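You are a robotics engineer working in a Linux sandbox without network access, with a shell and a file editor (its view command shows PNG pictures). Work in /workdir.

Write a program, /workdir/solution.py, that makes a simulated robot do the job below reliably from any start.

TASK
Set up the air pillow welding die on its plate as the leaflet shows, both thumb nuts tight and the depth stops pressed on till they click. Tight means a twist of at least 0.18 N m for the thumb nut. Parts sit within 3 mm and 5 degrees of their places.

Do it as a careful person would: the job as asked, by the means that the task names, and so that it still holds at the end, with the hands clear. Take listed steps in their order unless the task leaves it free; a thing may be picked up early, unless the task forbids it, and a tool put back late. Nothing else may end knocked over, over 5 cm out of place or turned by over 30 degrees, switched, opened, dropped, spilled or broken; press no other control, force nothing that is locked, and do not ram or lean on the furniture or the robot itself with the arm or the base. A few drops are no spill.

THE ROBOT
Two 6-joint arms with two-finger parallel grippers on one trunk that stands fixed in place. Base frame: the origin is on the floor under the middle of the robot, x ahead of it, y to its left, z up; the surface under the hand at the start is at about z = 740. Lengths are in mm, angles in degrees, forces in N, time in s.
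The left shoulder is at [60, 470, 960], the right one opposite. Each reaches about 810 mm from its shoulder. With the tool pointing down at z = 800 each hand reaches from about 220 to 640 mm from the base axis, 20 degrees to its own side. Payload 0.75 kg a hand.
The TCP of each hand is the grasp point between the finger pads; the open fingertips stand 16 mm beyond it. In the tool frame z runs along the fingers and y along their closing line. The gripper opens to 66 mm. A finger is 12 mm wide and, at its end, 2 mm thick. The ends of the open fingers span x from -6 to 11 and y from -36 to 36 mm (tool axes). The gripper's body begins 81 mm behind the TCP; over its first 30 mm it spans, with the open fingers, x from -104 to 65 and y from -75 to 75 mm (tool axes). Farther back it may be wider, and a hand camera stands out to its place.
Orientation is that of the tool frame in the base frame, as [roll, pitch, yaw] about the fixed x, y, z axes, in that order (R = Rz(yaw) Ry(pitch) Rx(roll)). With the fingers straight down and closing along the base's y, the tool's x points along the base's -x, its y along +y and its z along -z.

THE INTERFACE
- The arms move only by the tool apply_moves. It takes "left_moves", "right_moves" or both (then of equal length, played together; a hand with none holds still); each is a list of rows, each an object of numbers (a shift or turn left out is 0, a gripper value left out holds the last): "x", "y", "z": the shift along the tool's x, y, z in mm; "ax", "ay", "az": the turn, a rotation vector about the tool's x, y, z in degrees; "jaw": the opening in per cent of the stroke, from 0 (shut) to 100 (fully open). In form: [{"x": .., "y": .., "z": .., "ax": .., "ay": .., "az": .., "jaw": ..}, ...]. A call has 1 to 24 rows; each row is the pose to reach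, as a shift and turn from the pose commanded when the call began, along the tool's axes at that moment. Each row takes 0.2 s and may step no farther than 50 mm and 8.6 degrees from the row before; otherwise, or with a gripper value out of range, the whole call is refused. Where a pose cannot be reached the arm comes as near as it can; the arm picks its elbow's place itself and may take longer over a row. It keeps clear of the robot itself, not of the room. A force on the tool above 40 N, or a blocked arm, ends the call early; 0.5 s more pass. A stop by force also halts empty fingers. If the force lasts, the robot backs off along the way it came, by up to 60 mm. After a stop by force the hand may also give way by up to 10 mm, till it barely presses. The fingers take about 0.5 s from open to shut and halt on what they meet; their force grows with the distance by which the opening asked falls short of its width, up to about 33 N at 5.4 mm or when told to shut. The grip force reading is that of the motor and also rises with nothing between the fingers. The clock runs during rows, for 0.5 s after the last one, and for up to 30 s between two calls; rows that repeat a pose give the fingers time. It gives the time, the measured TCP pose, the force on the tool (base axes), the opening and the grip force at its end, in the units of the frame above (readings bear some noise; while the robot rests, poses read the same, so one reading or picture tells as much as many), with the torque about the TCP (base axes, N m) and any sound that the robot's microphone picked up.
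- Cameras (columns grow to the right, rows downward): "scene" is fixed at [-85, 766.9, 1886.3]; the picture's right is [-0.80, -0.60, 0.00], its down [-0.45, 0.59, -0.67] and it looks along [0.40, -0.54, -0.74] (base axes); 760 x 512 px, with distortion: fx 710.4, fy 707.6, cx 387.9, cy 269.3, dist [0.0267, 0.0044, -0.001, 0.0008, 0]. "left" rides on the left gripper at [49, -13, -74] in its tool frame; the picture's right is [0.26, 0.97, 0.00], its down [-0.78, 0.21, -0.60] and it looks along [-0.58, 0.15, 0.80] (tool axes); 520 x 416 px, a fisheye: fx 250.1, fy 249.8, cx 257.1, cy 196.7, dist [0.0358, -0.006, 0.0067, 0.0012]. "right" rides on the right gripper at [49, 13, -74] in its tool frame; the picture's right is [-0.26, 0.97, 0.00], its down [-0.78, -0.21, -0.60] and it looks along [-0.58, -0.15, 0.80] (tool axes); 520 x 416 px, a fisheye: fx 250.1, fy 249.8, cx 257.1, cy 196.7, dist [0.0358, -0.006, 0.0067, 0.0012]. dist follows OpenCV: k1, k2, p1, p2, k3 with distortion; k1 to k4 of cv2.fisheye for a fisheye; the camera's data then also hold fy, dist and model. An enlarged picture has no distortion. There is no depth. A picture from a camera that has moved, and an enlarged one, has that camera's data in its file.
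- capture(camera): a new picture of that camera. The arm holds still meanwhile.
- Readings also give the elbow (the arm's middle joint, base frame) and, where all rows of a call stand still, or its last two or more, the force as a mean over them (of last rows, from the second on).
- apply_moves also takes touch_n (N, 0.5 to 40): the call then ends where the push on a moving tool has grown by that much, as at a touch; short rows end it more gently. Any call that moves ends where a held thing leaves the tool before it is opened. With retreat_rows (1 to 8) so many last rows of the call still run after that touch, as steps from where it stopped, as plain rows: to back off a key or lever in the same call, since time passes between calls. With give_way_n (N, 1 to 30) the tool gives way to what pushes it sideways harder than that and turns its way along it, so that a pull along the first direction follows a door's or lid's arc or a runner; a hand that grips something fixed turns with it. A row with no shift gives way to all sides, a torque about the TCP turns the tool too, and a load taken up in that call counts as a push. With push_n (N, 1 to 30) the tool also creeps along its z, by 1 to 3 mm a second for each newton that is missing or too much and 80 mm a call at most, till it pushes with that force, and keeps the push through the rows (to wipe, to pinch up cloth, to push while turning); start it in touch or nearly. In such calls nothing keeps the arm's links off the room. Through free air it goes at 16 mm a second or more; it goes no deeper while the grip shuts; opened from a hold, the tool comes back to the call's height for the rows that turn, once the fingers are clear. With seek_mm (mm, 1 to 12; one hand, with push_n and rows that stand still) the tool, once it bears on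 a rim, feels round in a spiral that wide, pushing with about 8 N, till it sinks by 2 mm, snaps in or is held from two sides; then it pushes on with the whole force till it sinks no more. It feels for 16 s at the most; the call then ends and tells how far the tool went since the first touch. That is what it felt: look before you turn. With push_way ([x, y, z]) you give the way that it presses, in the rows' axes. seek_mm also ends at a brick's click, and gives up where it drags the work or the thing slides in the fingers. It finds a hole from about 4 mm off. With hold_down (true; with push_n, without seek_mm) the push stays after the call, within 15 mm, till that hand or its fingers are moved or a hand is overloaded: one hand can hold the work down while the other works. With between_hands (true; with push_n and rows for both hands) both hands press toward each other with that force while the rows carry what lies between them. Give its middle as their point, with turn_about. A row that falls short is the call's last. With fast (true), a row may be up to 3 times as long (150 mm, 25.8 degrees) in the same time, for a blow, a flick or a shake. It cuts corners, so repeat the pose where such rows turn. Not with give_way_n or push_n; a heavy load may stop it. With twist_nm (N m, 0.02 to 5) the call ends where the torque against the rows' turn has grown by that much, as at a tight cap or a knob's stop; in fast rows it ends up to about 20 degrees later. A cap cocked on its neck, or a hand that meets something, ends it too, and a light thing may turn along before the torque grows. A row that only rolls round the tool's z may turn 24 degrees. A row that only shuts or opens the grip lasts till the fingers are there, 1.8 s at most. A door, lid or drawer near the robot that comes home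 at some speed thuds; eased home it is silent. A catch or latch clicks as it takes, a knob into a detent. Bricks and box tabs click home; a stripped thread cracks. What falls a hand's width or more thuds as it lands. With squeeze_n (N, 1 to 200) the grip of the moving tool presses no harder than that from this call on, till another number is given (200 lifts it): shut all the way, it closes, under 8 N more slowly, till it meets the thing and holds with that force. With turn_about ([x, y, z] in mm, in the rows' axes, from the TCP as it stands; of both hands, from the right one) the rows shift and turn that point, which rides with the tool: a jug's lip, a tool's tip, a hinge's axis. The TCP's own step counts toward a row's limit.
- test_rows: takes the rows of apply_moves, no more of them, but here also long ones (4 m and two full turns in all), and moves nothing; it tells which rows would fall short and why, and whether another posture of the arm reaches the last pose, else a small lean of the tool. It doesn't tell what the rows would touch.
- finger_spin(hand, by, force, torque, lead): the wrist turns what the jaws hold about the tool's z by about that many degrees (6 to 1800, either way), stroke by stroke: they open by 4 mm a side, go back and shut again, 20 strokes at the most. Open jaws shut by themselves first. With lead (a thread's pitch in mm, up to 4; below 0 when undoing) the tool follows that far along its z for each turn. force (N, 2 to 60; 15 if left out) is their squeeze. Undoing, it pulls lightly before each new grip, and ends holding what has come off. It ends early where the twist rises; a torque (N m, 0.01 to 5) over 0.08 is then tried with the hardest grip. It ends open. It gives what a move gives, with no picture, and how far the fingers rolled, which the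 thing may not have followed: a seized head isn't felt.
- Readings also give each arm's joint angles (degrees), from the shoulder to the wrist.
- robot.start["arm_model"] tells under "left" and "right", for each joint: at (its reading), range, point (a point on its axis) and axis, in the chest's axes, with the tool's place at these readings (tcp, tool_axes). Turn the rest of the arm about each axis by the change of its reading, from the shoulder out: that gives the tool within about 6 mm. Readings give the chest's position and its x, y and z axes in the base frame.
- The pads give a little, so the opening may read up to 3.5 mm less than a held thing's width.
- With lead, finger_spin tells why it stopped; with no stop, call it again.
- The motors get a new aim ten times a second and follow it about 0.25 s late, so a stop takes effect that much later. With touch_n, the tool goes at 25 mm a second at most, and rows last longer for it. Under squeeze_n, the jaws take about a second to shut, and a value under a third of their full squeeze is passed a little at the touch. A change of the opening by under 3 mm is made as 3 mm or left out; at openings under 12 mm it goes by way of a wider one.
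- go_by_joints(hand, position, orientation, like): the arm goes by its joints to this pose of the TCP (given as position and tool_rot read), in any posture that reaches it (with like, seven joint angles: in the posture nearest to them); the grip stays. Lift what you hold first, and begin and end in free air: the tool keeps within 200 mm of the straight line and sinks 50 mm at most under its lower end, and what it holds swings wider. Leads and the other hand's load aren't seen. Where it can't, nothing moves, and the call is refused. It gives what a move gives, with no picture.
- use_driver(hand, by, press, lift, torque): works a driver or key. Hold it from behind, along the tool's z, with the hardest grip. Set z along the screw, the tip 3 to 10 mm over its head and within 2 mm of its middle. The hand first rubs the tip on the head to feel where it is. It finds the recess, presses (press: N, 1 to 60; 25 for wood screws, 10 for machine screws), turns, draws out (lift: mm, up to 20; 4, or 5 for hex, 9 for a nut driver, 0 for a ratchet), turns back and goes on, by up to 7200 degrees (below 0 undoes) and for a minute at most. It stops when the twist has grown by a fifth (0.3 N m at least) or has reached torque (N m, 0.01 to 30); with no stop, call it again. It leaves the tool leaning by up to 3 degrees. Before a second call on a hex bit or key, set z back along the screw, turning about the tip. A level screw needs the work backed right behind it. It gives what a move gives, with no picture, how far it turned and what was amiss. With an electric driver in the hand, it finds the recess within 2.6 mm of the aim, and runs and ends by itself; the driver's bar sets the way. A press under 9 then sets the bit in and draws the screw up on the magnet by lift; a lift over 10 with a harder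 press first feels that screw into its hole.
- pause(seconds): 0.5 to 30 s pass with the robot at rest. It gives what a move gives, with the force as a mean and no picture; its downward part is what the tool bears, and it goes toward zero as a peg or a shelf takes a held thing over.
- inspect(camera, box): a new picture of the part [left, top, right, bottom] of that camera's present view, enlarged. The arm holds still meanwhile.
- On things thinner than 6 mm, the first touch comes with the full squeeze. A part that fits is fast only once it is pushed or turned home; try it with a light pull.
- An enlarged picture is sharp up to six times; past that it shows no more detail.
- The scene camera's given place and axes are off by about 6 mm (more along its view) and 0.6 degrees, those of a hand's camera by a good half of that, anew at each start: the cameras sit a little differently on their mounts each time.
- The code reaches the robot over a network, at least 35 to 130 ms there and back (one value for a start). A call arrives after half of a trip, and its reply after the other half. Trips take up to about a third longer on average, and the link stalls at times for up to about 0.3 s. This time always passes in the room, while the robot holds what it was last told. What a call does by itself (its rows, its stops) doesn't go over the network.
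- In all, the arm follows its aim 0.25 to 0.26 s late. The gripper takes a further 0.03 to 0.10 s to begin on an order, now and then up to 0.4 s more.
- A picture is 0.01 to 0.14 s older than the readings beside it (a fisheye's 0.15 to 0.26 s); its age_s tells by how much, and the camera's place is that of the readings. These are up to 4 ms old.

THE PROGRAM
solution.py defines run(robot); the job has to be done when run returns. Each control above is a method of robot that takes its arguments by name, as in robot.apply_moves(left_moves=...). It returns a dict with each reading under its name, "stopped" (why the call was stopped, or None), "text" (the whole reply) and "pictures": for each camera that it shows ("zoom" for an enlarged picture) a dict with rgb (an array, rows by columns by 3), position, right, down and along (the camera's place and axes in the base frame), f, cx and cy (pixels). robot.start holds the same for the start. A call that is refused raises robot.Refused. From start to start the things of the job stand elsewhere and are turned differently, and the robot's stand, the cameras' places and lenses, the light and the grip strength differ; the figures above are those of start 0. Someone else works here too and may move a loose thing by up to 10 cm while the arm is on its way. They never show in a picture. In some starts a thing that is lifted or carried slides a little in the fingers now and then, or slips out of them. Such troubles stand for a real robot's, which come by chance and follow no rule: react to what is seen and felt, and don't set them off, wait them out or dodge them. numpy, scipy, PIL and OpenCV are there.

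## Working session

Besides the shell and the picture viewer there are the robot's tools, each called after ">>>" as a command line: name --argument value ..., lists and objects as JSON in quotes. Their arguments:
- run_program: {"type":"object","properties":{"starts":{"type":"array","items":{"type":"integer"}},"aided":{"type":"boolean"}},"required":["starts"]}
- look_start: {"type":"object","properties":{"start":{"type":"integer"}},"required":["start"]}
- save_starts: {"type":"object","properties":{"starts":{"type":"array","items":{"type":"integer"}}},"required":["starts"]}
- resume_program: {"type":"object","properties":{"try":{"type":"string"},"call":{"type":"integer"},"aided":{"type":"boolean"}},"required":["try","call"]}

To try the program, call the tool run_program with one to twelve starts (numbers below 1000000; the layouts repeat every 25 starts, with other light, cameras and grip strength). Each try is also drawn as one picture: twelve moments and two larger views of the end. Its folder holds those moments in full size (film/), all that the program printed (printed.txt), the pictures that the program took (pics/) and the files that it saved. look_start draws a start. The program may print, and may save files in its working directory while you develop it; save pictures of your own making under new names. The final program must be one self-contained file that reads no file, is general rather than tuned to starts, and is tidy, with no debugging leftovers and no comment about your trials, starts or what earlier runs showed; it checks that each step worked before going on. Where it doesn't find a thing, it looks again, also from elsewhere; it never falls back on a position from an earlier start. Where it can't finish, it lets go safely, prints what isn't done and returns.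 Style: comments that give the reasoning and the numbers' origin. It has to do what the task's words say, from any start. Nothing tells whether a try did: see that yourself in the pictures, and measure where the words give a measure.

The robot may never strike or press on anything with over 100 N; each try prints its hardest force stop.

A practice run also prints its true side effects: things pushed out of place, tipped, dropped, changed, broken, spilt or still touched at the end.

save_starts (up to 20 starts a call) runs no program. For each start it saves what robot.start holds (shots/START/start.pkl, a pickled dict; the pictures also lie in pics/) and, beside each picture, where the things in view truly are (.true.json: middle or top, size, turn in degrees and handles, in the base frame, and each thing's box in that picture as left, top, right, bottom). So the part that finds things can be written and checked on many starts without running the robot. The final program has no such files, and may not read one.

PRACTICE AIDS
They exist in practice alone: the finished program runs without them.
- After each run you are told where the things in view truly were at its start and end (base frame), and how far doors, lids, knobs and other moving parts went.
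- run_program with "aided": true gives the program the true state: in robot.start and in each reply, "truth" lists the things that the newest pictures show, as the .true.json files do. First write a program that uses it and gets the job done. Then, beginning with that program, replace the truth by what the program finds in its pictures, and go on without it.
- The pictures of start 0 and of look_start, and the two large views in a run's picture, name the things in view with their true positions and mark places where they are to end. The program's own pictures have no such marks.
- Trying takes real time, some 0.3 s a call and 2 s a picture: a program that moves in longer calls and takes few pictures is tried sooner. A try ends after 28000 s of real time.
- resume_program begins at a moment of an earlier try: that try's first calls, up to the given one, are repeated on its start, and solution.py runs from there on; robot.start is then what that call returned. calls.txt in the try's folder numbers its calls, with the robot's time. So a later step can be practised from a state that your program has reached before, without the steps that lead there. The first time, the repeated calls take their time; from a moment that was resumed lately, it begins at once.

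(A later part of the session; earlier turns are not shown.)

```bash
cd /workdir; cp -r src src_bak_ctx10; cat src/vis.py
```

```text
# ---------------------------------------------------------------- shapes
class Piece:
    """A convex lump of one colour: its planes (for rays) and edges (for outlines)."""
    def __init__(self, points, colour):
        self.points, self.colour = np.array(points, float), colour
        hull = ConvexHull(self.points)
        self.planes, face = np.unique(np.round(hull.equations, 4) + 0.0, axis=0, return_inverse=True)
        face = face.ravel()
        edges = [(s[k - 1], s[k - 2], face[i], face[j])
                 for i, s in enumerate(hull.simplices) for k, j in enumerate(hull.neighbors[i])
                 if j > i and face[i] != face[j]]
        self.edges = np.array(edges)
        self.middle = (self.points.min(0) + self.points.max(0)) / 2
        self.radius = np.linalg.norm(self.points - self.middle, axis=1).max()


def box(x0, x1, y0, y1, z0, z1, colour, bevel=0.0):
    lo, hi = np.minimum([x0, y0, z0], [x1, y1, z1]), np.maximum([x0, y0, z0], [x1, y1, z1])
    signs = np.array([[i, j, k] for i in (-1, 1) for j in (-1, 1) for k in (-1, 1)])
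    return Piece([(lo + hi) / 2 + s * ((hi - lo) / 2 - bevel * (1 - e)) for s in signs for e in np.eye(3)], colour)


def peg(x, y, r, z0, z1, colour, top=0.0, foot=0.0):
    """An upright cylinder, with chamfers at its top and foot."""
    a = np.radians(np.arange(0, 360, 10))
    rings = [(r - foot, z0), (r, z0 + foot), (r, z1 - top), (r - top, z1)]
    return Piece([(x + q * np.cos(t), y + q * np.sin(t), z) for q, z in rings for t in a], colour)


def hole(x, r, z):
    """The mouth of a hole, as a thin disc that is darker than the face around it."""
    return peg(x, 0, r, z - 0.1, z + 0.02, 'hole')


def arc_wall(x, y, r0, r1, z0, z1, n=9):
    a = np.radians(np.linspace(0, 90, n + 1))
    return [Piece([(x + r * np.cos(t), y + r * np.sin(t), z) for r in (r0, r1) for t in a[i:i + 2] for z in (z0, z1)],
                  'brass') for i in range(n)]


def rule(half):
    """A straight rule: its base and its blade."""
    return [box(-half, half, -7.85, 7.85, 0, 8, 'brass', 1.1), box(-half, half, -2.85, 2.85, 6, 34, 'brass', 0.7)]


def finger(side):
    """One finger in the tip frame at zero opening: a wedge whose face toes in by 6 degrees, and its round root."""
    wedge = [(5, 0, 0), (-5, 0, 0), (5, 1.5, 0), (-5, 1.5, 0),
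             (19.9, 5, -50), (-23, 5, -50), (14.6, 24.3, -50), (-23, 24.3, -50)]
    root = [(x, y, z) for x in (-23, 14) for y, z in ((5, -50), (24, -50), (31, -56), (34, -66), (30, -88), (9, -88))]
    return [Piece([(x, side * y, z) for x, y, z in part], 'dark') for part in (wedge, root)]


FINGERS = {side: finger(side) for side in (-1, 1)}
# The rest of the hand in the tip frame: the fingers' rail, the camera in use, and the block opposite to it.
HAND_BODY = [box(-24, 18, -75, 75, -118, -90, 'dark'), box(32, 60, -26, 26, -110, -86, 'dark'),
             box(-124, -20, -27, 27, -152, -106, 'dark'), box(-30, 30, -40, 40, -230, -116, 'dark')]
# The parts and the plate, each with its origin in the middle of its underside. The sizes are measured from
# enlarged pictures, to about 0.2 mm.
SHAPES = {
    'corner': [box(-17, 17, -17, 17, 0, 8, 'brass', 1.1)] + arc_wall(-17, -17, 23, 29, 6, 34),
    'long': rule(102.8),
    'short': rule(47.8),
    'ring': [peg(0, 0, 15, 0, 26, 'brass', 0.7, 1.2), hole(0, 11, 26), hole(0, 11, 0.08)],
    'button': [peg(0, 0, 9, 0, 26, 'brass', 0.7, 1.2), hole(0, 4.3, 26), hole(0, 4.3, 0.08)],
    'bar': [box(-71, 71, -10, 10, 0, 10, 'blue', 0.3), hole(0, 4.9, 10), hole(45, 3.7, 10), hole(-45, 3.7, 10)],
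    'nut': [peg(0, 0, 12.5, 2.8, 14, 'red', 0.1, 0.1), peg(0, 0, 9.3, 0, 4, 'red', 0.1, 0.1),
            hole(0, 4.35, 14), hole(0, 4.35, 0.08)],
    'stop': [peg(0, 0, 9, 0, 24, 'pale', 0.8, 0.8), hole(0, 4.3, 0.08)],
    # The plate: floor, rim, outer sides (they mirror the mat, so they count as green) and the island inside the
    # channel; then the pins for the bars, the buttons and the stops, the boss for the ring, and the studs.
    'plate': [box(-99, 99, -171, 171, 0, 10, 'pale')]
             + [box(83.5 * s, 99.8 * s, -171.8, 171.8, 9, 18, 'pale') for s in (-1, 1)]
             + [box(-90, 90, 138.5 * s, 171.8 * s, 9, 18, 'pale') for s in (-1, 1)]
             + [box(99.8 * s, 100 * s, -172, 172, 0, 17.8, 'green') for s in (-1, 1)]
             + [box(-100, 100, 171.8 * s, 172 * s, 0, 17.8, 'green') for s in (-1, 1)]
             + [box(-66.5, 66.5, -103.5, 103.5, 9, 18, 'pale'), box(-48.5, 48.5, -121.5, 121.5, 9, 18, 'pale')]
             + [peg(x, y, 3, 17, 26, 'dark', 1.4) for x in (-45, 45) for y in (-55, 55)]
             + [peg(x, 0, 4, 17, 30, 'dark', 1.3) for x in (-42, 0, 42)]
             + [peg(50 * s, 156 * s, 4, 17, 30, 'dark', 1.3) for s in (-1, 1)]
             + [peg(-26, 99, 10.6, 17, 28, 'dark', 1.3)]
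             + [peg(0, y, 4, 17, 39, 'pale', 1.2) for y in (-55, 55)],
}
COLOUR = {kind: pieces[0].colour for kind, pieces in SHAPES.items()}
RULES = ('long', 'short')
LIKE_AFTER = {'corner': 360, 'long': 180, 'short': 180, 'bar': 180}  # a turn by so much; the other parts are round


def alone(kind):
    return [(SHAPES[kind], np.eye(4))]


def cloud(pieces, step):
    """Points all over the pieces' surface."""
    points = []
    for p in pieces:
        axes = [np.linspace(a, b, int((b - a) / step) + 2) for a, b in zip(p.points.min(0), p.points.max(0))]
        grid = np.stack(np.meshgrid(*axes), -1).reshape(-1, 3)
        depth = (grid @ p.planes[:, :3].T + p.planes[:, 3]).max(1)
        points += [grid[(depth < 0.01) & (depth > -step)], p.points]
        if len(p.edges) < 40:
            points += [np.linspace(a, b, int(np.linalg.norm(b - a) / step) + 2) for a, b in p.points[p.edges[:, :2]]]
    return np.vstack(points)


CLOUDS = {kind: cloud(pieces, 1.7) for kind, pieces in SHAPES.items()}
FINGER_CLOUD = {s: cloud(FINGERS[s][:1], 3.5) for s in (-1, 1)}
ROOT_CLOUD = {s: cloud(FINGERS[s][1:], 10) for s in (-1, 1)}
BODY_CLOUD = cloud(HAND_BODY, 14)


# ---------------------------------------------------------------- pictures
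class View:
    """A picture with its lens; `pose` is where the camera is believed to be."""
    def __init__(self, picture, camera_pose=None, mat=None):
        self.rgb = picture['rgb'].astype(np.float32)
        self.f = np.array([picture['f'], picture.get('fy', picture['f'])])
        self.c = np.array([picture['cx'], picture['cy']])
        self.model, self.dist = picture.get('model'), picture.get('dist')
        axes = np.stack([picture[k] for k in ('right', 'down', 'along')], 1)
        self.given = pose(Rot.from_matrix(axes).as_matrix(), picture['position'])
        self.pose = self.given if camera_pose is None else camera_pose
        self.zoom, self.fingers = self.f[0] / 250, []
        self.gain = np.float32([0.6, 1, 0.85] / (table_colour(self.rgb) if mat is None else mat))

    def project(self, P):
        """The pixels of points in the base frame; an enlarged picture has no distortion."""
        P = (P - self.pose[:3, 3]) @ self.pose[:3, :3]
        r = np.maximum(np.hypot(P[..., 0], P[..., 1]), 1e-9)
        t = np.minimum(np.arctan2(r, P[..., 2]), 1.4)
        if self.model == 'fisheye':
            t = t * np.polyval([*self.dist[::-1], 1], t * t)
        else:
            t = np.tan(t)
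        return self.c + self.f * P[..., :2] * (t / r)[..., None]

    def at(self, uv):
        uv = uv.astype(np.float32)
        return cv2.remap(self.rgb, uv[..., 0], uv[..., 1], cv2.INTER_LINEAR)

    def inside(self, uv, margin=3):
        h, w = self.rgb.shape[:2]
        ok = (uv > margin).all(-1) & (uv[..., 0] < w - 1 - margin) & (uv[..., 1] < h - 1 - margin)
        if self.model == 'fisheye':
            ok &= np.linalg.norm(uv - self.c, axis=-1) < 258
        return ok


def first_hits(eye, rays, bodies):
    """Distance and colour of what each ray from `eye` meets first among bodies (pieces, pose)."""
    depth, colour = np.full(len(rays), np.inf), np.full(len(rays), 'green', dtype=object)
    for pieces, T in bodies:
        o, d = move(inv(T), eye), rays @ T[:3, :3]
        for p in pieces:
            to = p.middle - o
            near = np.flatnonzero(to @ to - np.maximum(d @ to, 0) ** 2 < p.radius ** 2 + 1)
            if not len(near):
                continue
            slope = d[near] @ p.planes[:, :3].T
            slope[slope == 0] = 1e-12
            t = -(p.planes[:, :3] @ o + p.planes[:, 3]) / slope
            enter, leave = np.where(slope < 0, t, -np.inf).max(1), np.where(slope > 0, t, np.inf).min(1)
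            hit = (enter < leave) & (enter > 0) & (enter < depth[near])
            depth[near[hit]], colour[near[hit]] = enter[hit], p.colour
    return depth, colour


def outline(view, bodies, others=(), spacing=4.0):
    """Visible points where the bodies' colour should end: places, outward normals, colours in and out."""
    eye = view.pose[:3, 3]
    P, N, inner = [], [], []
    for pieces, T in bodies:
        o = move(inv(T), eye)
        for p in pieces:
            front = p.planes[:, :3] @ o + p.planes[:, 3] > 0
            e = p.edges[front[p.edges[:, 2]] != front[p.edges[:, 3]]]
            if not len(e):
                continue
            a, along = p.points[e[:, 0]], p.points[e[:, 1]] - p.points[e[:, 0]]
            angle = np.linalg.norm(unit(a + along - o) - unit(a - o), axis=1)
            ends = np.r_[0, np.cumsum(angle)]
            at = np.arange(0.5, ends[-1] * view.f[0] / spacing) * spacing / view.f[0]
            i = np.minimum(np.searchsorted(ends, at) - 1, len(e) - 1)
            q = a[i] + along[i] * ((at - ends[i]) / angle[i])[:, None]
            n = unit(np.cross(along[i], q - o))
            n *= np.sign(((q - p.points.mean(0)) * n).sum(1))[:, None]
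            P.append(move(T, q)), N.append(n @ T[:3, :3].T)
            inner += [p.colour] * len(q)
    if not P:
        return [np.zeros(0)] * 4
    P, N, inner = np.vstack(P), np.vstack(N), np.array(inner, dtype=object)
    keep = view.inside(view.project(P))
    P, N, inner = P[keep], N[keep], inner[keep]
    far = np.linalg.norm(P - eye, axis=1)
    px = (far / view.f[0])[:, None]
    everything = list(bodies) + list(others)
    d_out, outer = first_hits(eye, unit(P + 1.5 * px * N - eye), everything)
    d_in, seen = first_hits(eye, unit(P - 0.7 * px * N - eye), everything)
    keep = (seen == inner) & (outer != inner) & (d_out > far - 1.5) & (np.isfinite(d_in))
    return P[keep], N[keep], inner[keep], outer[keep]


def table_colour(rgb):
    """Mean colour of the green mat, which serves as the reference for white balance and brightness."""
    c = rgb[::4, ::4].reshape(-1, 3).astype(float)
    mat = c[(c[:, 0] < 0.78 * c[:, 1]) & (c[:, 2] < 1.02 * c[:, 1]) & (c[:, 2] > 0.65 * c[:, 1]) & (c[:, 1] > 50)]
    return np.median(mat, axis=0) if len(mat) > 50 else None


def likeness(c):
    """How much each white-balanced colour (the mat reads 0.6, 1, 0.85) looks like each material, 0 to 1.

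    The steps lie between the materials' log ratios of red and of blue to green, which shade hardly changes.
    """
    r, g, b = c[..., 0] + 0.02, c[..., 1] + 0.02, c[..., 2] + 0.02
    v, rg, bg = np.maximum(np.maximum(r, g), b), np.log(r / g), np.log(b / g)
    step = lambda x, at, width: expit((x - at) / width)
    lit = step(v, 0.3, 0.05)
    red = step(rg, 0.6, 0.08) * step(bg, -0.6, 0.1)
    blue = step(bg, 0.26, 0.04) * step(-rg, 0.16, 0.04)
    brass = step(-bg, 0.4, 0.06) * step(rg, -0.4, 0.06) * (1 - red) * step(v, 0.12, 0.02)
    rest = (1 - red) * (1 - blue) * (1 - brass)
    green = rest * step(-rg, 0.27, 0.05)
    return {'red': red, 'blue': blue, 'brass': brass, 'green': green * step(v, 0.2, 0.04),
            'pale': (rest - green) * step(v, 0.45, 0.08), 'dark': (rest - green * lit) * step(-v, -0.55, 0.08)}


def find_edges(view, P, N, inner, outer, span):
    """Searches `span` px along each outline normal for the step from the inner to the outer colour."""
    uv = view.project(P)
    t = unit(view.project(P + 0.1 * np.cross(N, unit(P - view.pose[:3, 3]))) - uv)
    n = np.stack([t[:, 1], -t[:, 0]], 1)
    n *= np.sign((n * (view.project(P + 0.1 * N) - uv)).sum(1))[:, None]
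    s = np.arange(-span - 3, span + 3.1, 0.5)
    line = uv[:, None] + n[:, None] * s[:, None]
    c = sum(view.at(line + k * t[:, None]) for k in (-1, 0, 1)) / 3 * view.gain
    like = likeness(c)
    like['hole'] = np.clip(1.6 - 2 * c.sum(2) / (c.sum(2).max(1, keepdims=True) + 0.01), 0, 1)
    # Seen at a grazing angle over the plate, brass mirrors it and is only a little yellower than the plate is.
    blueness = np.log((c[..., 2] + 0.05) / (c[..., 0] + 0.05))
    tinted = expit((blueness.max(1, keepdims=True) - blueness - 0.13) / 0.025) * (outer == 'pale')[:, None]
    like['brass'] = np.maximum(like['brass'], tinted)
    is_in, is_out = np.zeros(c.shape[:2]), np.zeros(c.shape[:2])
    for name, m in like.items():
        is_in[inner == name], is_out[outer == name] = m[inner == name], m[outer == name]
    slope = np.linalg.norm(c[:, 2:] - c[:, :-2], axis=2)[:, 4:-4]
    fits = np.clip(is_in[:, 1:-9] - is_in[:, 9:-1], 0, 1) * (0.3 + 0.7 * is_out[:, 9:-1]) * view.inside(line[:, 5:-5])
    s = s[5:-5]
    score = fits * np.sqrt(slope) * np.exp(-0.5 * (s / span) ** 2)
    i = 1 + np.argmax(score[:, 1:-1], axis=1)
    k = np.arange(len(P))
    # The centre of the colour slope around the best step gives the edge to a fraction of a pixel.
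    j = np.clip(i[:, None] + np.arange(-3, 4), 0, len(s) - 1)
    w = slope[k[:, None], j] ** 3 + 1e-12
    at = (w * s[j]).sum(1) / w.sum(1)
    # Light spills over into the darker side, by about 0.3 px at a black and white edge.
    inside, outside = c[k, i].sum(1), c[k, i + 10].sum(1)
    at -= 0.4 * (inside - outside) / (inside + outside + 0.1)
    return uv + n * at[:, None], n, fits[k, i] > 0.2


class Fit:
    """Pose of a rigid thing, with its covariance (own axes; mm, degrees) and the share of its outline found."""
    def __init__(self, T, cov, share, count):
        self.T, self.cov, self.share, self.count = T, cov, share, count


def fit_pose(views, group, T0, sigma, others=(), spans=(12, 6, 3, 2), start=None):
    """Fits a group of (pieces, offset) to the pictures, beginning at T0, which is trusted to `sigma`.

    Edges are searched over ever shorter spans (px), and those far off the outline count less and less.
    """
    T, swell = T0 if start is None else start, 0.0
    # A seventh unknown lets all edges lie a little wide or narrow, as gloss makes them: 0.2 mm is likely.
    prior = block_diag(np.diag(1 / np.square(sigma)) if np.ndim(sigma) == 1 else np.linalg.inv(sigma), 1 / 0.2 ** 2)
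    for span in spans:
        seen, total = [], 0
        for view in views:
            P, N, inner, outer = outline(view, [(p, T @ o) for p, o in group], view.fingers + list(others))
            total += len(P)
            if len(P):
                uv, n, ok = find_edges(view, P, N, inner, outer, span * view.zoom ** 0.7)
                seen.append((view, move(inv(T), P[ok]), uv[ok], n[ok]))
        if sum(len(s[1]) for s in seen) < 6:
            return Fit(T, np.linalg.inv(prior)[:6, :6], 0.0, 0)
        for scale in (span / 2, span / 3, span / 4, span / 5):
            J, res, w = [], [], []
            for view, Q, uv, n in seen:
                at = view.project(move(T, Q))
                g = np.stack([((view.project(move(T, Q + 0.05 * e)) - at) * n).sum(1) / 0.05 for e in np.eye(3)], 1)
                J.append(np.c_[g, np.radians(np.cross(Q, g)), np.linalg.norm(g, axis=1)])
                res.append(((at - uv) * n).sum(1) + swell * J[-1][:, 6])
                w.append(1 / (view.zoom * (1 + (res[-1] / (scale * view.zoom ** 0.7)) ** 2)) ** 2)
            J, res, w = np.vstack(J), np.concatenate(res), np.concatenate(w)
            # Neighbouring points share their errors, so each counts as good to 1 px of the whole picture only.
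            H = J.T @ (w[:, None] * J) + prior
            change = -np.linalg.solve(H, J.T @ (w * res) + prior @ np.r_[twist(inv(T0) @ T), swell])
            T, swell = T @ untwist(change[:6]), swell + change[6]
    good = sum(int((np.abs(r) < 1.2 * view.zoom ** 0.4).sum())
               for (view, *_), r in zip(seen, np.split(res, np.cumsum([len(s[1]) for s in seen]))))
    return Fit(T, np.linalg.inv(H)[:6, :6], good / total, good)
```

```bash
cd /workdir; cat src/core.py; cat devlib.py; cat t47.py; cat src/dev.py
```

```text
# ---------------------------------------------------------------- calibration
class Calibration:
    """Kalman filter over each arm's errors and the plate's place, fed by what the hand cameras see.

    Per arm: six joint offsets, the camera's shift and turn on its mount, and a shift of the shoulder.
    The table top at z = 740 fixes the height and the level of the frame.
    """
    # Likely sizes of these errors: in all, the tips are 2 to 6 degrees off, a camera's mount 3.5 mm and 0.35 degrees.
    ARM = [1.0, 1.2, 1.2, 2, 2, 2] + [3.5] * 3 + [0.35] * 3 + [4] * 3
    AT = {'left': 0, 'right': 15}

    def __init__(self, start):
        self.x = np.zeros(33)
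        self.P = np.diag(np.square(self.ARM * 2 + [20, 20, 5]))
        self.mount = {h: inv(read_pose(start, h)) @ View(start['pictures'][h], mat=np.ones(3)).given for h in SIDE}

    def errors(self, hand, x=None):
        return (self.x if x is None else x)[self.AT[hand]:][:15]

    def tip(self, hand, q, x=None):
        e = self.errors(hand, x)
        return pose(p=e[12:]) @ fk(hand, q + e[:6]) @ TIP

    def camera_in_tip(self, hand, x=None):
        return inv(TIP) @ self.mount[hand] @ untwist(self.errors(hand, x)[6:12])

    def camera(self, hand, q, x=None):
        return self.tip(hand, q, x) @ self.camera_in_tip(hand, x)

    def joints(self, hand, T):
        """Joint readings at which the tip truly is at T."""
        e = self.errors(hand)
        return ik(hand, pose(p=-e[12:]) @ T @ inv(TIP)) - e[:6]

    def plate(self, x=None):
        x = self.x if x is None else x
        return pose(rz(x[32]), (x[30], x[31], TABLE))

    def loosen_plate(self, mm, degrees):
        """Allows for the plate having moved by about so much."""
        self.P[30:, 30:] += np.diag(np.square([mm, mm, degrees]))

    def slope(self, model, x):
        back = inv(model(x))
        return np.stack([twist(back @ model(x + 0.01 * e)) / 0.01 for e in np.eye(len(x))], 1)

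    def doubt(self, model, noise):
        """Covariance of the pose that `model` predicts, with the `noise` that no parameter explains."""
        J = self.slope(model, self.x)
        return J @ self.P @ J.T + np.diag(np.square(noise))

    def learn(self, model, noise, seen, cov):
        """Takes in a pose that was fitted with doubt(model, noise) as its prior."""
        x = self.x
        for _ in range(2):
            J = self.slope(model, x)
            S = J @ self.P @ J.T + np.diag(np.square(noise))
            K = self.P @ J.T @ np.linalg.inv(S)
            x = self.x + K @ (twist(inv(model(x)) @ seen) + J @ (x - self.x))
        w, V = np.linalg.eigh(S - cov)
        self.x, self.P = x, self.P - K @ (V * np.maximum(w, 0)) @ V.T @ K.T


# ---------------------------------------------------------------- arms
class Trouble(Exception):
    """A step did not work out."""


class Arm:
    """One arm, moved by the true pose of the middle of its fingertips.

    `aim` holds the joint angles last commanded, `goal` those that the joints are meant to come to. The figures
    for give, weight and friction are fitted to the gap between commanded and read angles all over the work space.
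    """
    GIVE = np.array([0.72, 0.24, 0.22, 0.7, 0.7, 2.0])  # degrees by which each joint yields to 1 N m

    def __init__(self, rig, hand):
        self.rig, self.hand, self.cal = rig, hand, rig.cal
        self.aim = self.goal = self.q
        self.mat = self.lens = self.load = None
        self.force = np.zeros(3)

    def joints_at(self, T):
        """The pose reading resolves the joints more finely than their own readings do."""
        coarse, fine = read_q(self.rig.reading, self.hand), ik(self.hand, T)
        return fine if np.abs(fine - coarse).max() < 2 else coarse

    @property
    def q(self):
        return self.joints_at(read_pose(self.rig.reading, self.hand))

    @property
    def tip(self):
        return self.cal.tip(self.hand, self.q)

    @property
    def width(self):
        return self.rig.reading[self.hand + '_width']

    def sag(self, q):
        """Degrees by which the joints yield to the weight of arm and load, and to the work that the tip pushes on."""
        at = lambda q: (fk(self.hand, q) @ TIP)[:3, 3] / 1000
        levers = np.array([at(q + 0.01 * e) - at(q) for e in np.eye(6)]) / np.radians(0.01)
        upper = UPPER @ [np.cos(np.radians(q[1])), np.sin(np.radians(q[1]))]
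        fore = FORE * np.cos(np.radians(q[1] + q[2] - 90))
        # The hand weighs like 0.25 kg at the tip, and the links add their own share.
        weight = 9.81 * (0.25 + (self.load.mass if self.load else 0))
        links = [0, 0.0031 * upper + 0.0016 * fore - 0.18, 0.0015 * fore - 0.08, 0, 0, 0]
        return links - self.GIVE * (levers @ (self.force + [0, 0, weight]))

    def play(self, q):
        """Degrees by which friction lets each joint rest to either side of that; the shoulder's grows with its load."""
        return np.array([0.24, 0.33 + 0.35 * abs(self.sag(q)[1]), 0.32, 0.08, 0.08, 0.22])

    def can_reach(self, T):
        return strain(self.cal.joints(self.hand, T)) < np.inf

    def joints_for(self, T):
        q = self.cal.joints(self.hand, T)
        if np.isnan(q).any():
            if self.load:  # so that the next plan takes another hold
                self.load.hold.extra += 2
            raise Trouble('a pose is out of reach')
        return q

    def send(self, aim):
        """Commands joint angles."""
        T = fk(self.hand, aim)
        try:
            reply = self.rig.call('go_by_joints', hand=self.hand, position=T[:3, 3].tolist(),
                                  orientation=Rot.from_matrix(T[:3, :3]).as_euler('xyz', degrees=True).tolist(),
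                                  like=np.insert(aim, 2, 0).tolist())
        except Trouble:  # a wide turn of the wrist is refused
            return self.rows(self.between(self.aim, aim, 45))
        return self.sent(aim, reply)

    def between(self, a, b, pace):
        """Joint angles from a to b, in rows of at most `pace` mm and 8 degrees."""
        poses = [fk(self.hand, q) for q in np.linspace(a, b, 9)]
        steps = np.array([twist(inv(P) @ Q) for P, Q in zip(poses, poses[1:])]).reshape(-1, 2, 3)
        count = 8 * (np.linalg.norm(steps, axis=2) / [pace, 8]).max()
        return list(np.linspace(a, b, int(count) + 2)[1:])

    def sent(self, aim, reply):
        self.aim = aim
        if reply['stopped']:  # then the robot aims at where the arm is
            self.aim = self.goal = self.q
        return self.checked(reply)

    def checked(self, reply):
        if self.load and self.width < 2.5:  # the thinnest part, a rule's blade, reads 5.6 mm
            kind, self.load = self.load.kind, None
            raise Trouble(f'a {kind} has slipped out of the fingers')
        return reply

    def rows(self, aims, jaw=None, **options):
        """Plays joint angles as rows, in calls short enough to turn the tool by less than half a turn."""
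        while True:
            back, rows = inv(fk(self.hand, self.aim)), []
            for aim in aims[:22]:
                shift = twist(back @ fk(self.hand, aim)).round(3).tolist()
                rows.append(dict(zip(('x', 'y', 'z', 'ax', 'ay', 'az'), shift)))
                if jaw is not None:
                    rows[-1]['jaw'] = jaw
            reply = self.sent(aim, self.rig.call('apply_moves', **{self.hand + '_moves': rows}, **options))
            aims = aims[22:]
            if reply['stopped'] or not len(aims):
                return reply

    def go(self, T):
        """Goes to T, aiming beyond it by what sag and friction will take away."""
        self.goal = goal = self.joints_for(T)
        self.force = np.zeros(3)
        lag = self.play(goal) + [0, 0, 0.18, 0, 0, 0.08]  # after a long move, elbow and wrist fall shorter still
        return self.send(goal - self.sag(goal) + lag * np.clip((goal - self.q) / 0.3, -1, 1))

    def step(self, T, gain=0.8):
        """A short move to T: each joint's aim takes up its slack, then adds the way and most of the last miss."""
        q, goal = self.q, self.joints_for(T)
        d = goal - self.goal + gain * (self.goal - q)
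        way = np.sign(d) * (np.abs(d) > 0.03)
        self.goal = goal
        self.send(self.aim + way * np.maximum(0.87 * self.play(q) + way * (q - self.aim - self.sag(q)), 0) + d)
        return self.rest()

    def glide(self, stops, pace=4):
        """Moves through stops, each a pose and a force to push with there.

        Every joint takes up its slack in a row of its own before it has to move, or the tip would swerve.
        """
        aims, here = [self.aim], self.q - self.sag(self.q)
        for T, self.force in stops:
            self.goal = self.joints_for(T)
            there = self.goal - self.sag(self.goal)
            slack = self.play(self.goal) * np.clip((there - here) / 0.1, -1, 1)
            aims += self.between(aims[-1], here + slack, 45) + self.between(here + slack, there + slack, pace)
            here = there
        return self.rows(aims[1:] + aims[-1:])

    def miss(self, T, points=np.zeros((1, 3))):
        """How far the worst of some points of the tip frame is from its place: sideways, and too high."""
        d = move(self.tip, points) - move(T, points)
        return np.linalg.norm(d[:, :2], axis=1).max(), d[:, 2].mean()

    def settle(self, T, sideways, height, points=np.zeros((1, 3)), tries=12):
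        """Steps towards T until the miss is small enough; friction scatters each step by about 0.6 mm."""
        for _ in range(tries):
            off, high = self.miss(T, points)
            if off < sideways and abs(high) < height:
                break
            self.step(T)
            sideways *= 1.04

    def jaws(self, opening):
        """Sets the opening in mm, of the stroke's 66."""
        return self.rows([self.aim], jaw=float(np.clip(opening / 0.66, 0, 100)))

    def roll(self, spin, **options):
        """Turns the wrist alone to the angle `spin`, in rows of under 24 degrees."""
        self.goal = np.r_[self.goal[:5], spin]
        count = int(abs(spin - self.aim[5]) / 23.5) + 1
        return self.rows(np.linspace(self.aim, np.r_[self.aim[:5], spin], count + 1)[1:], **options)

    def rest(self):
        """Waits for the joints, which are still coming to rest when a move returns."""
        return self.checked(self.rig.call('pause', seconds=0.5))

    def look(self, at=None, size=0):
        """The whole picture, or an enlarged one of `size` mm around the point `at`, with the camera's true pose."""
        if at is None:
            time.sleep(0.3)  # a fisheye's picture is up to 0.26 s old
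            picture = self.rig.call('capture', camera=self.hand)['pictures'][self.hand]
            mat = table_colour(picture['rgb'])
            self.mat, self.lens = self.mat if mat is None else mat, picture
        else:
            whole = View(self.lens, self.cal.camera(self.hand, self.q), self.mat)
            half = np.clip(size * whole.f[0] / np.linalg.norm(at - whole.pose[:3, 3]) / 2, 44, 200)
            u, v = np.clip(whole.project(at), half, np.array(whole.rgb.shape[1::-1]) - half)
            box = [int(u - half), int(v - half), int(u + half), int(v + half)]
            picture = self.rig.call('inspect', camera=self.hand, box=box)['pictures']['zoom']
        view = View(picture, mat=self.mat)
        view.hand, view.width = self.hand, self.width
        view.q = self.joints_at(view.given @ inv(self.cal.mount[self.hand]))
        return self.rig.place(view)


def fingers(tip, width):
    return [(FINGERS[s], tip @ pose(p=(0, s * width / 2, 0))) for s in (-1, 1)]


class Rig:
    """The robot with its latest readings, its calibration and its two arms."""
    def __init__(self, robot):
        self.robot, self.reading, self.clicked = robot, robot.start, False
        self.cal = Calibration(robot.start)
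        self.arms = {h: Arm(self, h) for h in SIDE}

    def call(self, name, **options):
        try:
            reply = getattr(self.robot, name)(**options)
        except self.robot.Refused as refusal:
            raise Trouble(f'the robot refused a move: {refusal}') from None
        if 'left_position' in reply:
            self.reading = reply
        self.clicked |= any(sound in str(reply.get('heard')) for sound in ('snap', 'click'))
        return reply

    def place(self, view):
        """Gives a view the pose that the calibration now holds for it."""
        view.tip = self.cal.tip(view.hand, view.q)
        view.pose = view.tip @ self.cal.camera_in_tip(view.hand)
        view.fingers = fingers(view.tip, view.width)
        return view

    def see_fingers(self, view):
        """The fingertips in the picture tell how the camera sits on its mount."""
        model, noise = (lambda x: inv(self.cal.camera_in_tip(view.hand, x))), [0.3, 0.2, 0.3, 0.15, 0.15, 0.15]
        self.place(view)
        group = [(pieces[:1], T) for pieces, T in fingers(np.eye(4), view.width)]
        view.fingers = [(pieces[1:], T) for pieces, T in view.fingers]
        fit = fit_pose([view], group, view.tip, self.cal.doubt(model, noise), spans=(24, 12, 6, 3, 2))
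        if fit.share > 0.5:
            self.cal.learn(model, noise, inv(view.pose) @ fit.T, fit.cov)

    def see_plate(self, views, others):
        """Fits the plate to pictures from one pose and learns from that; False if it is not there."""
        first = views[0]
        model = lambda x: inv(self.cal.camera(first.hand, first.q, x)) @ self.cal.plate(x)
        noise = [0.5, 0.5, 0.6, 0.1, 0.1, 0.1]
        for view in views:
            self.place(view)
        doubt = self.cal.doubt(model, noise)
        spans = (25, 16, 10, 6, 3, 2) if np.trace(doubt[:3, :3]) > 25 else (8, 4, 2, 2)
        fit = fit_pose(views, alone('plate'), self.cal.plate(), doubt, others, spans)
        found = fit.share > 0.5 and fit.count > 40
        if found:
            self.cal.learn(model, noise, inv(first.pose) @ fit.T, fit.cov)
            for view in views:
                self.place(view)
        note('plate', share=fit.share, count=fit.count, x=self.cal.x.copy())  # dev
        return found
import sys,json,glob,time
for _f in ['kin','vis','core']+sorted(f.split('/')[-1][:-3] for f in glob.glob('/workdir/src/job*.py'))+['dev']: exec(compile(open(f'/workdir/src/{_f}.py').read(),_f,'exec'))
np.set_printoptions(suppress=True,linewidth=200,precision=2)
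def loadpic(p):
    c=json.load(open(p[:-4]+'.json')); c['rgb']=cv2.imread(p)[:,:,::-1]; return c
def draw(view,P,sc=1,col=(0,0,255),im=None):
    if im is None: im=cv2.resize(np.clip(view.rgb[:,:,::-1],0,255).astype(np.uint8),None,fx=sc,fy=sc,interpolation=cv2.INTER_CUBIC)
    for u in (view.project(P)+.5)*sc-.5: cv2.circle(im,(int(round(u[0]*8)),int(round(u[1]*8))),6,col,-1,cv2.LINE_AA,3)
    return im
def grid(ims,n,out='/workdir/pics/a.png'):
    h=max(i.shape[0] for i in ims); w=max(i.shape[1] for i in ims)
    ims=[np.pad(i,((0,h-i.shape[0]),(0,w-i.shape[1]),(0,0))) for i in ims]
    while len(ims)%n: ims.append(np.zeros_like(ims[0]))
    cv2.imwrite(out,np.vstack([np.hstack(ims[i:i+n]) for i in range(0,len(ims),n)]))
def pics(L,tag=None,hand=None):
    out=[];t=None
    for i,(n,k,r,c) in enumerate(L):
        if n=='mark': t=k; continue
        if 'left_position' in r: last=r
        if n in('capture','inspect') and (tag is None or t==tag) and (hand is None or k['camera']==hand):
            out.append((k['camera'],list(r['pictures'].values())[0],last,i))
    return out
def fingers_at(T,width):
    return [(FINGERS[s],T@pose(p=(3.6,s*width/2,16))) for s in (-1,1)]
def show(fit,k=0,sc=2):
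    view,Q,uv,n=fit.seen[k]
    im=cv2.resize(np.clip(view.rgb[:,:,::-1],0,255).astype(np.uint8),None,fx=sc,fy=sc,interpolation=cv2.INTER_CUBIC)
    at=view.project(move(fit.T,Q)); r=((at-uv)*n).sum(1)
    for a,u,e in zip(at,uv,r):
        cv2.circle(im,tuple(np.round(((a+.5)*sc-.5)*8).astype(int)),8,(0,255,255) if abs(e)<0.7 else (0,0,255),-1,cv2.LINE_AA,3)
    return im
def load(run):
    d=glob.glob(f'/workdir/runs/{run}*')[0] if '_' not in run else f'/workdir/runs/{run}'
    L=pickle.loads(b''.join(open(f,'rb').read() for f in sorted(glob.glob(d+'/log.*'))))
    for n,k,r in L:
        if n not in('note','refused','start'):
            for p in r.get('pictures',{}).values(): p['png']=p['rgb']
    return L
def pic(r):
    p=dict(list(r['pictures'].values())[0]); p['rgb']=cv2.imdecode(p['png'],1); return p
def notes(L,tag): return [r for n,k,r in L if n=='note' and k==tag]
def replay_views(L,x=None):
    """all hand views with final calibration"""
    class R: start=L[0][2]
    rig=Rig(R); V=[]; rig.cal.x=x; mats={}
    for i,(n,k,r) in enumerate(L):
        if n in('note','refused'): continue
        if 'left_position' in r: rig.reading=r
        if n in('capture','inspect') and k['camera'] in SIDE:
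            h=k['camera']; p=pic(r)
            if n=='capture':
                m=table_colour(p['rgb']); mats[h]=mats[h] if m is None else m
            v=View(p,mat=mats[h]); v.hand=h; v.width=rig.arms[h].width; v.q=rig.arms[h].joints_at(v.given@inv(rig.cal.mount[h])); v.i=i; v.n=r['n']; v.truth=r.get('truth')
            V.append(rig.place(v))
    return rig,V
def views_of(L,job):
    """all hand views of a log, under the calibration of a (thawed) job"""
    rig=job.rig; V=[]; mats={h:a.mat for h,a in rig.arms.items()}; last=None
    for i,(n,k,r) in enumerate(L):
        if n=='note': last=(k,r)
        if n in('note','refused'): continue
        if 'left_position' in r: rig.reading=r
        if n in('capture','inspect') and k['camera'] in SIDE:
            h=k['camera']; p=pic(r)
            if n=='capture':
                m=table_colour(p['rgb']); mats[h]=mats[h] if m is None else m
            v=View(p,mat=mats[h]); v.hand=h; v.width=rig.arms[h].width; v.q=rig.arms[h].joints_at(v.given@inv(rig.cal.mount[h])); v.n=r['n']; v.truth=r.get('truth'); v.note=last
            V.append(rig.place(v))
    return V
def state(run,name): return thaw([k for k in notes(load(run),'ck') if k['name']==name][-1]['state'])
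exec(open('devlib.py').read())
out=[]
for d in sorted(sum((glob.glob(f'runs/{r}*') for r in ('039','042','043','046')),[])):
    L=load(d.split('/')[1]); recent=[]; last=None; seats=[]; loads=[]; lowers=[]; lpics=None
    for n,k,r in L:
        if n in('capture','inspect'):
            p=dict(list(r['pictures'].values())[0]); p.pop('rgb'); recent.append((k['camera'],p,last[k['camera']+'_width'],r['n'])); recent=recent[-2:]
        elif n not in('note','refused') and 'left_position' in r: last=r
        if n=='note' and k=='seat': seats.append((r,list(recent)))
        if n=='note' and k=='load': loads.append((r,list(recent)))
        if n=='note' and k=='lower': lowers.append(r)
        if n=='note' and k=='plan': seats=[]; loads=[]; lowers=[]
        if n=='note' and k=='ck' and r['name'][0]=='p' and int(r['name'][1:])<16:
            out.append(dict(run=d[5:],i=int(r['name'][1:]),state=r['state'],seats=seats,loads=loads if int(r['name'][1:])<4 else [(a,None) for a,b in loads],lowers=lowers))
    del L
pickle.dump(out,open('seats.pkl','wb')); print(len(out))

LOG=[]; SPY=[]
class Spy:
    def __init__(s,robot,n=0): s.robot=robot; s.start=robot.start; s.Refused=robot.Refused; s.n=n; LOG.append(('start',{},robot.start)); SPY.append(s)
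    def __getattr__(s,n):
        def f(**k):
            try: r=getattr(s.robot,n)(**k)
            except s.Refused as e: LOG.append(('refused',k,str(e))); raise
            s.n+=1; q=dict(r); q['n']=s.n
            if 'pictures' in q: q['pictures']={c:{a:(cv2.imencode('.png',b)[1] if a=='rgb' else b) for a,b in p.items()} for c,p in q['pictures'].items()}
            LOG.append((n,k,q)); return r
        return f
def note(tag,**k): k['call']=SPY[0].n if SPY else 0; LOG.append(('note',tag,k))
def freeze(job):
    import zlib
    rig=job.rig; keep=rig.robot,rig.reading,[a.lens for a in rig.arms.values()]
    rig.robot=None; rig.reading={k:v for k,v in rig.reading.items() if k not in('pictures','truth')}
    for a in rig.arms.values():
        if a.lens is not None: a.lens=dict(a.lens,rgb=np.zeros_like(a.lens['rgb']))
    import io
    class Pk(pickle.Pickler):
        def persistent_id(s,o): return o.__name__ if isinstance(o,type) and o.__module__==Spy.__module__ and globals().get(o.__name__) is o else None
    f=io.BytesIO(); Pk(f).dump(job)
    b=zlib.compress(f.getvalue()); rig.robot,rig.reading=keep[:2]
    for a,l in zip(rig.arms.values(),keep[2]): a.lens=l
    return b
def thaw(b,robot=None):
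    import zlib,io
    class U(pickle.Unpickler):
        def persistent_load(s,n): return globals()[n]
    job=U(io.BytesIO(zlib.decompress(b))).load(); job.rig.robot=robot
    return job
def checkpoint(job,name): note('ck',name=name,state=freeze(job))
whole_job=run
def run(robot):
    import traceback
    try: exp(Spy(robot,RESUME_CALL))
    except Exception: print(traceback.format_exc()[-900:])
    finally:
        b=pickle.dumps(LOG)
        for i in range(0,len(b),35000000): open(f'log.{i//35000000:02d}','wb').write(b[i:i+35000000])
RESUME_CALL=0; STATE=None
```

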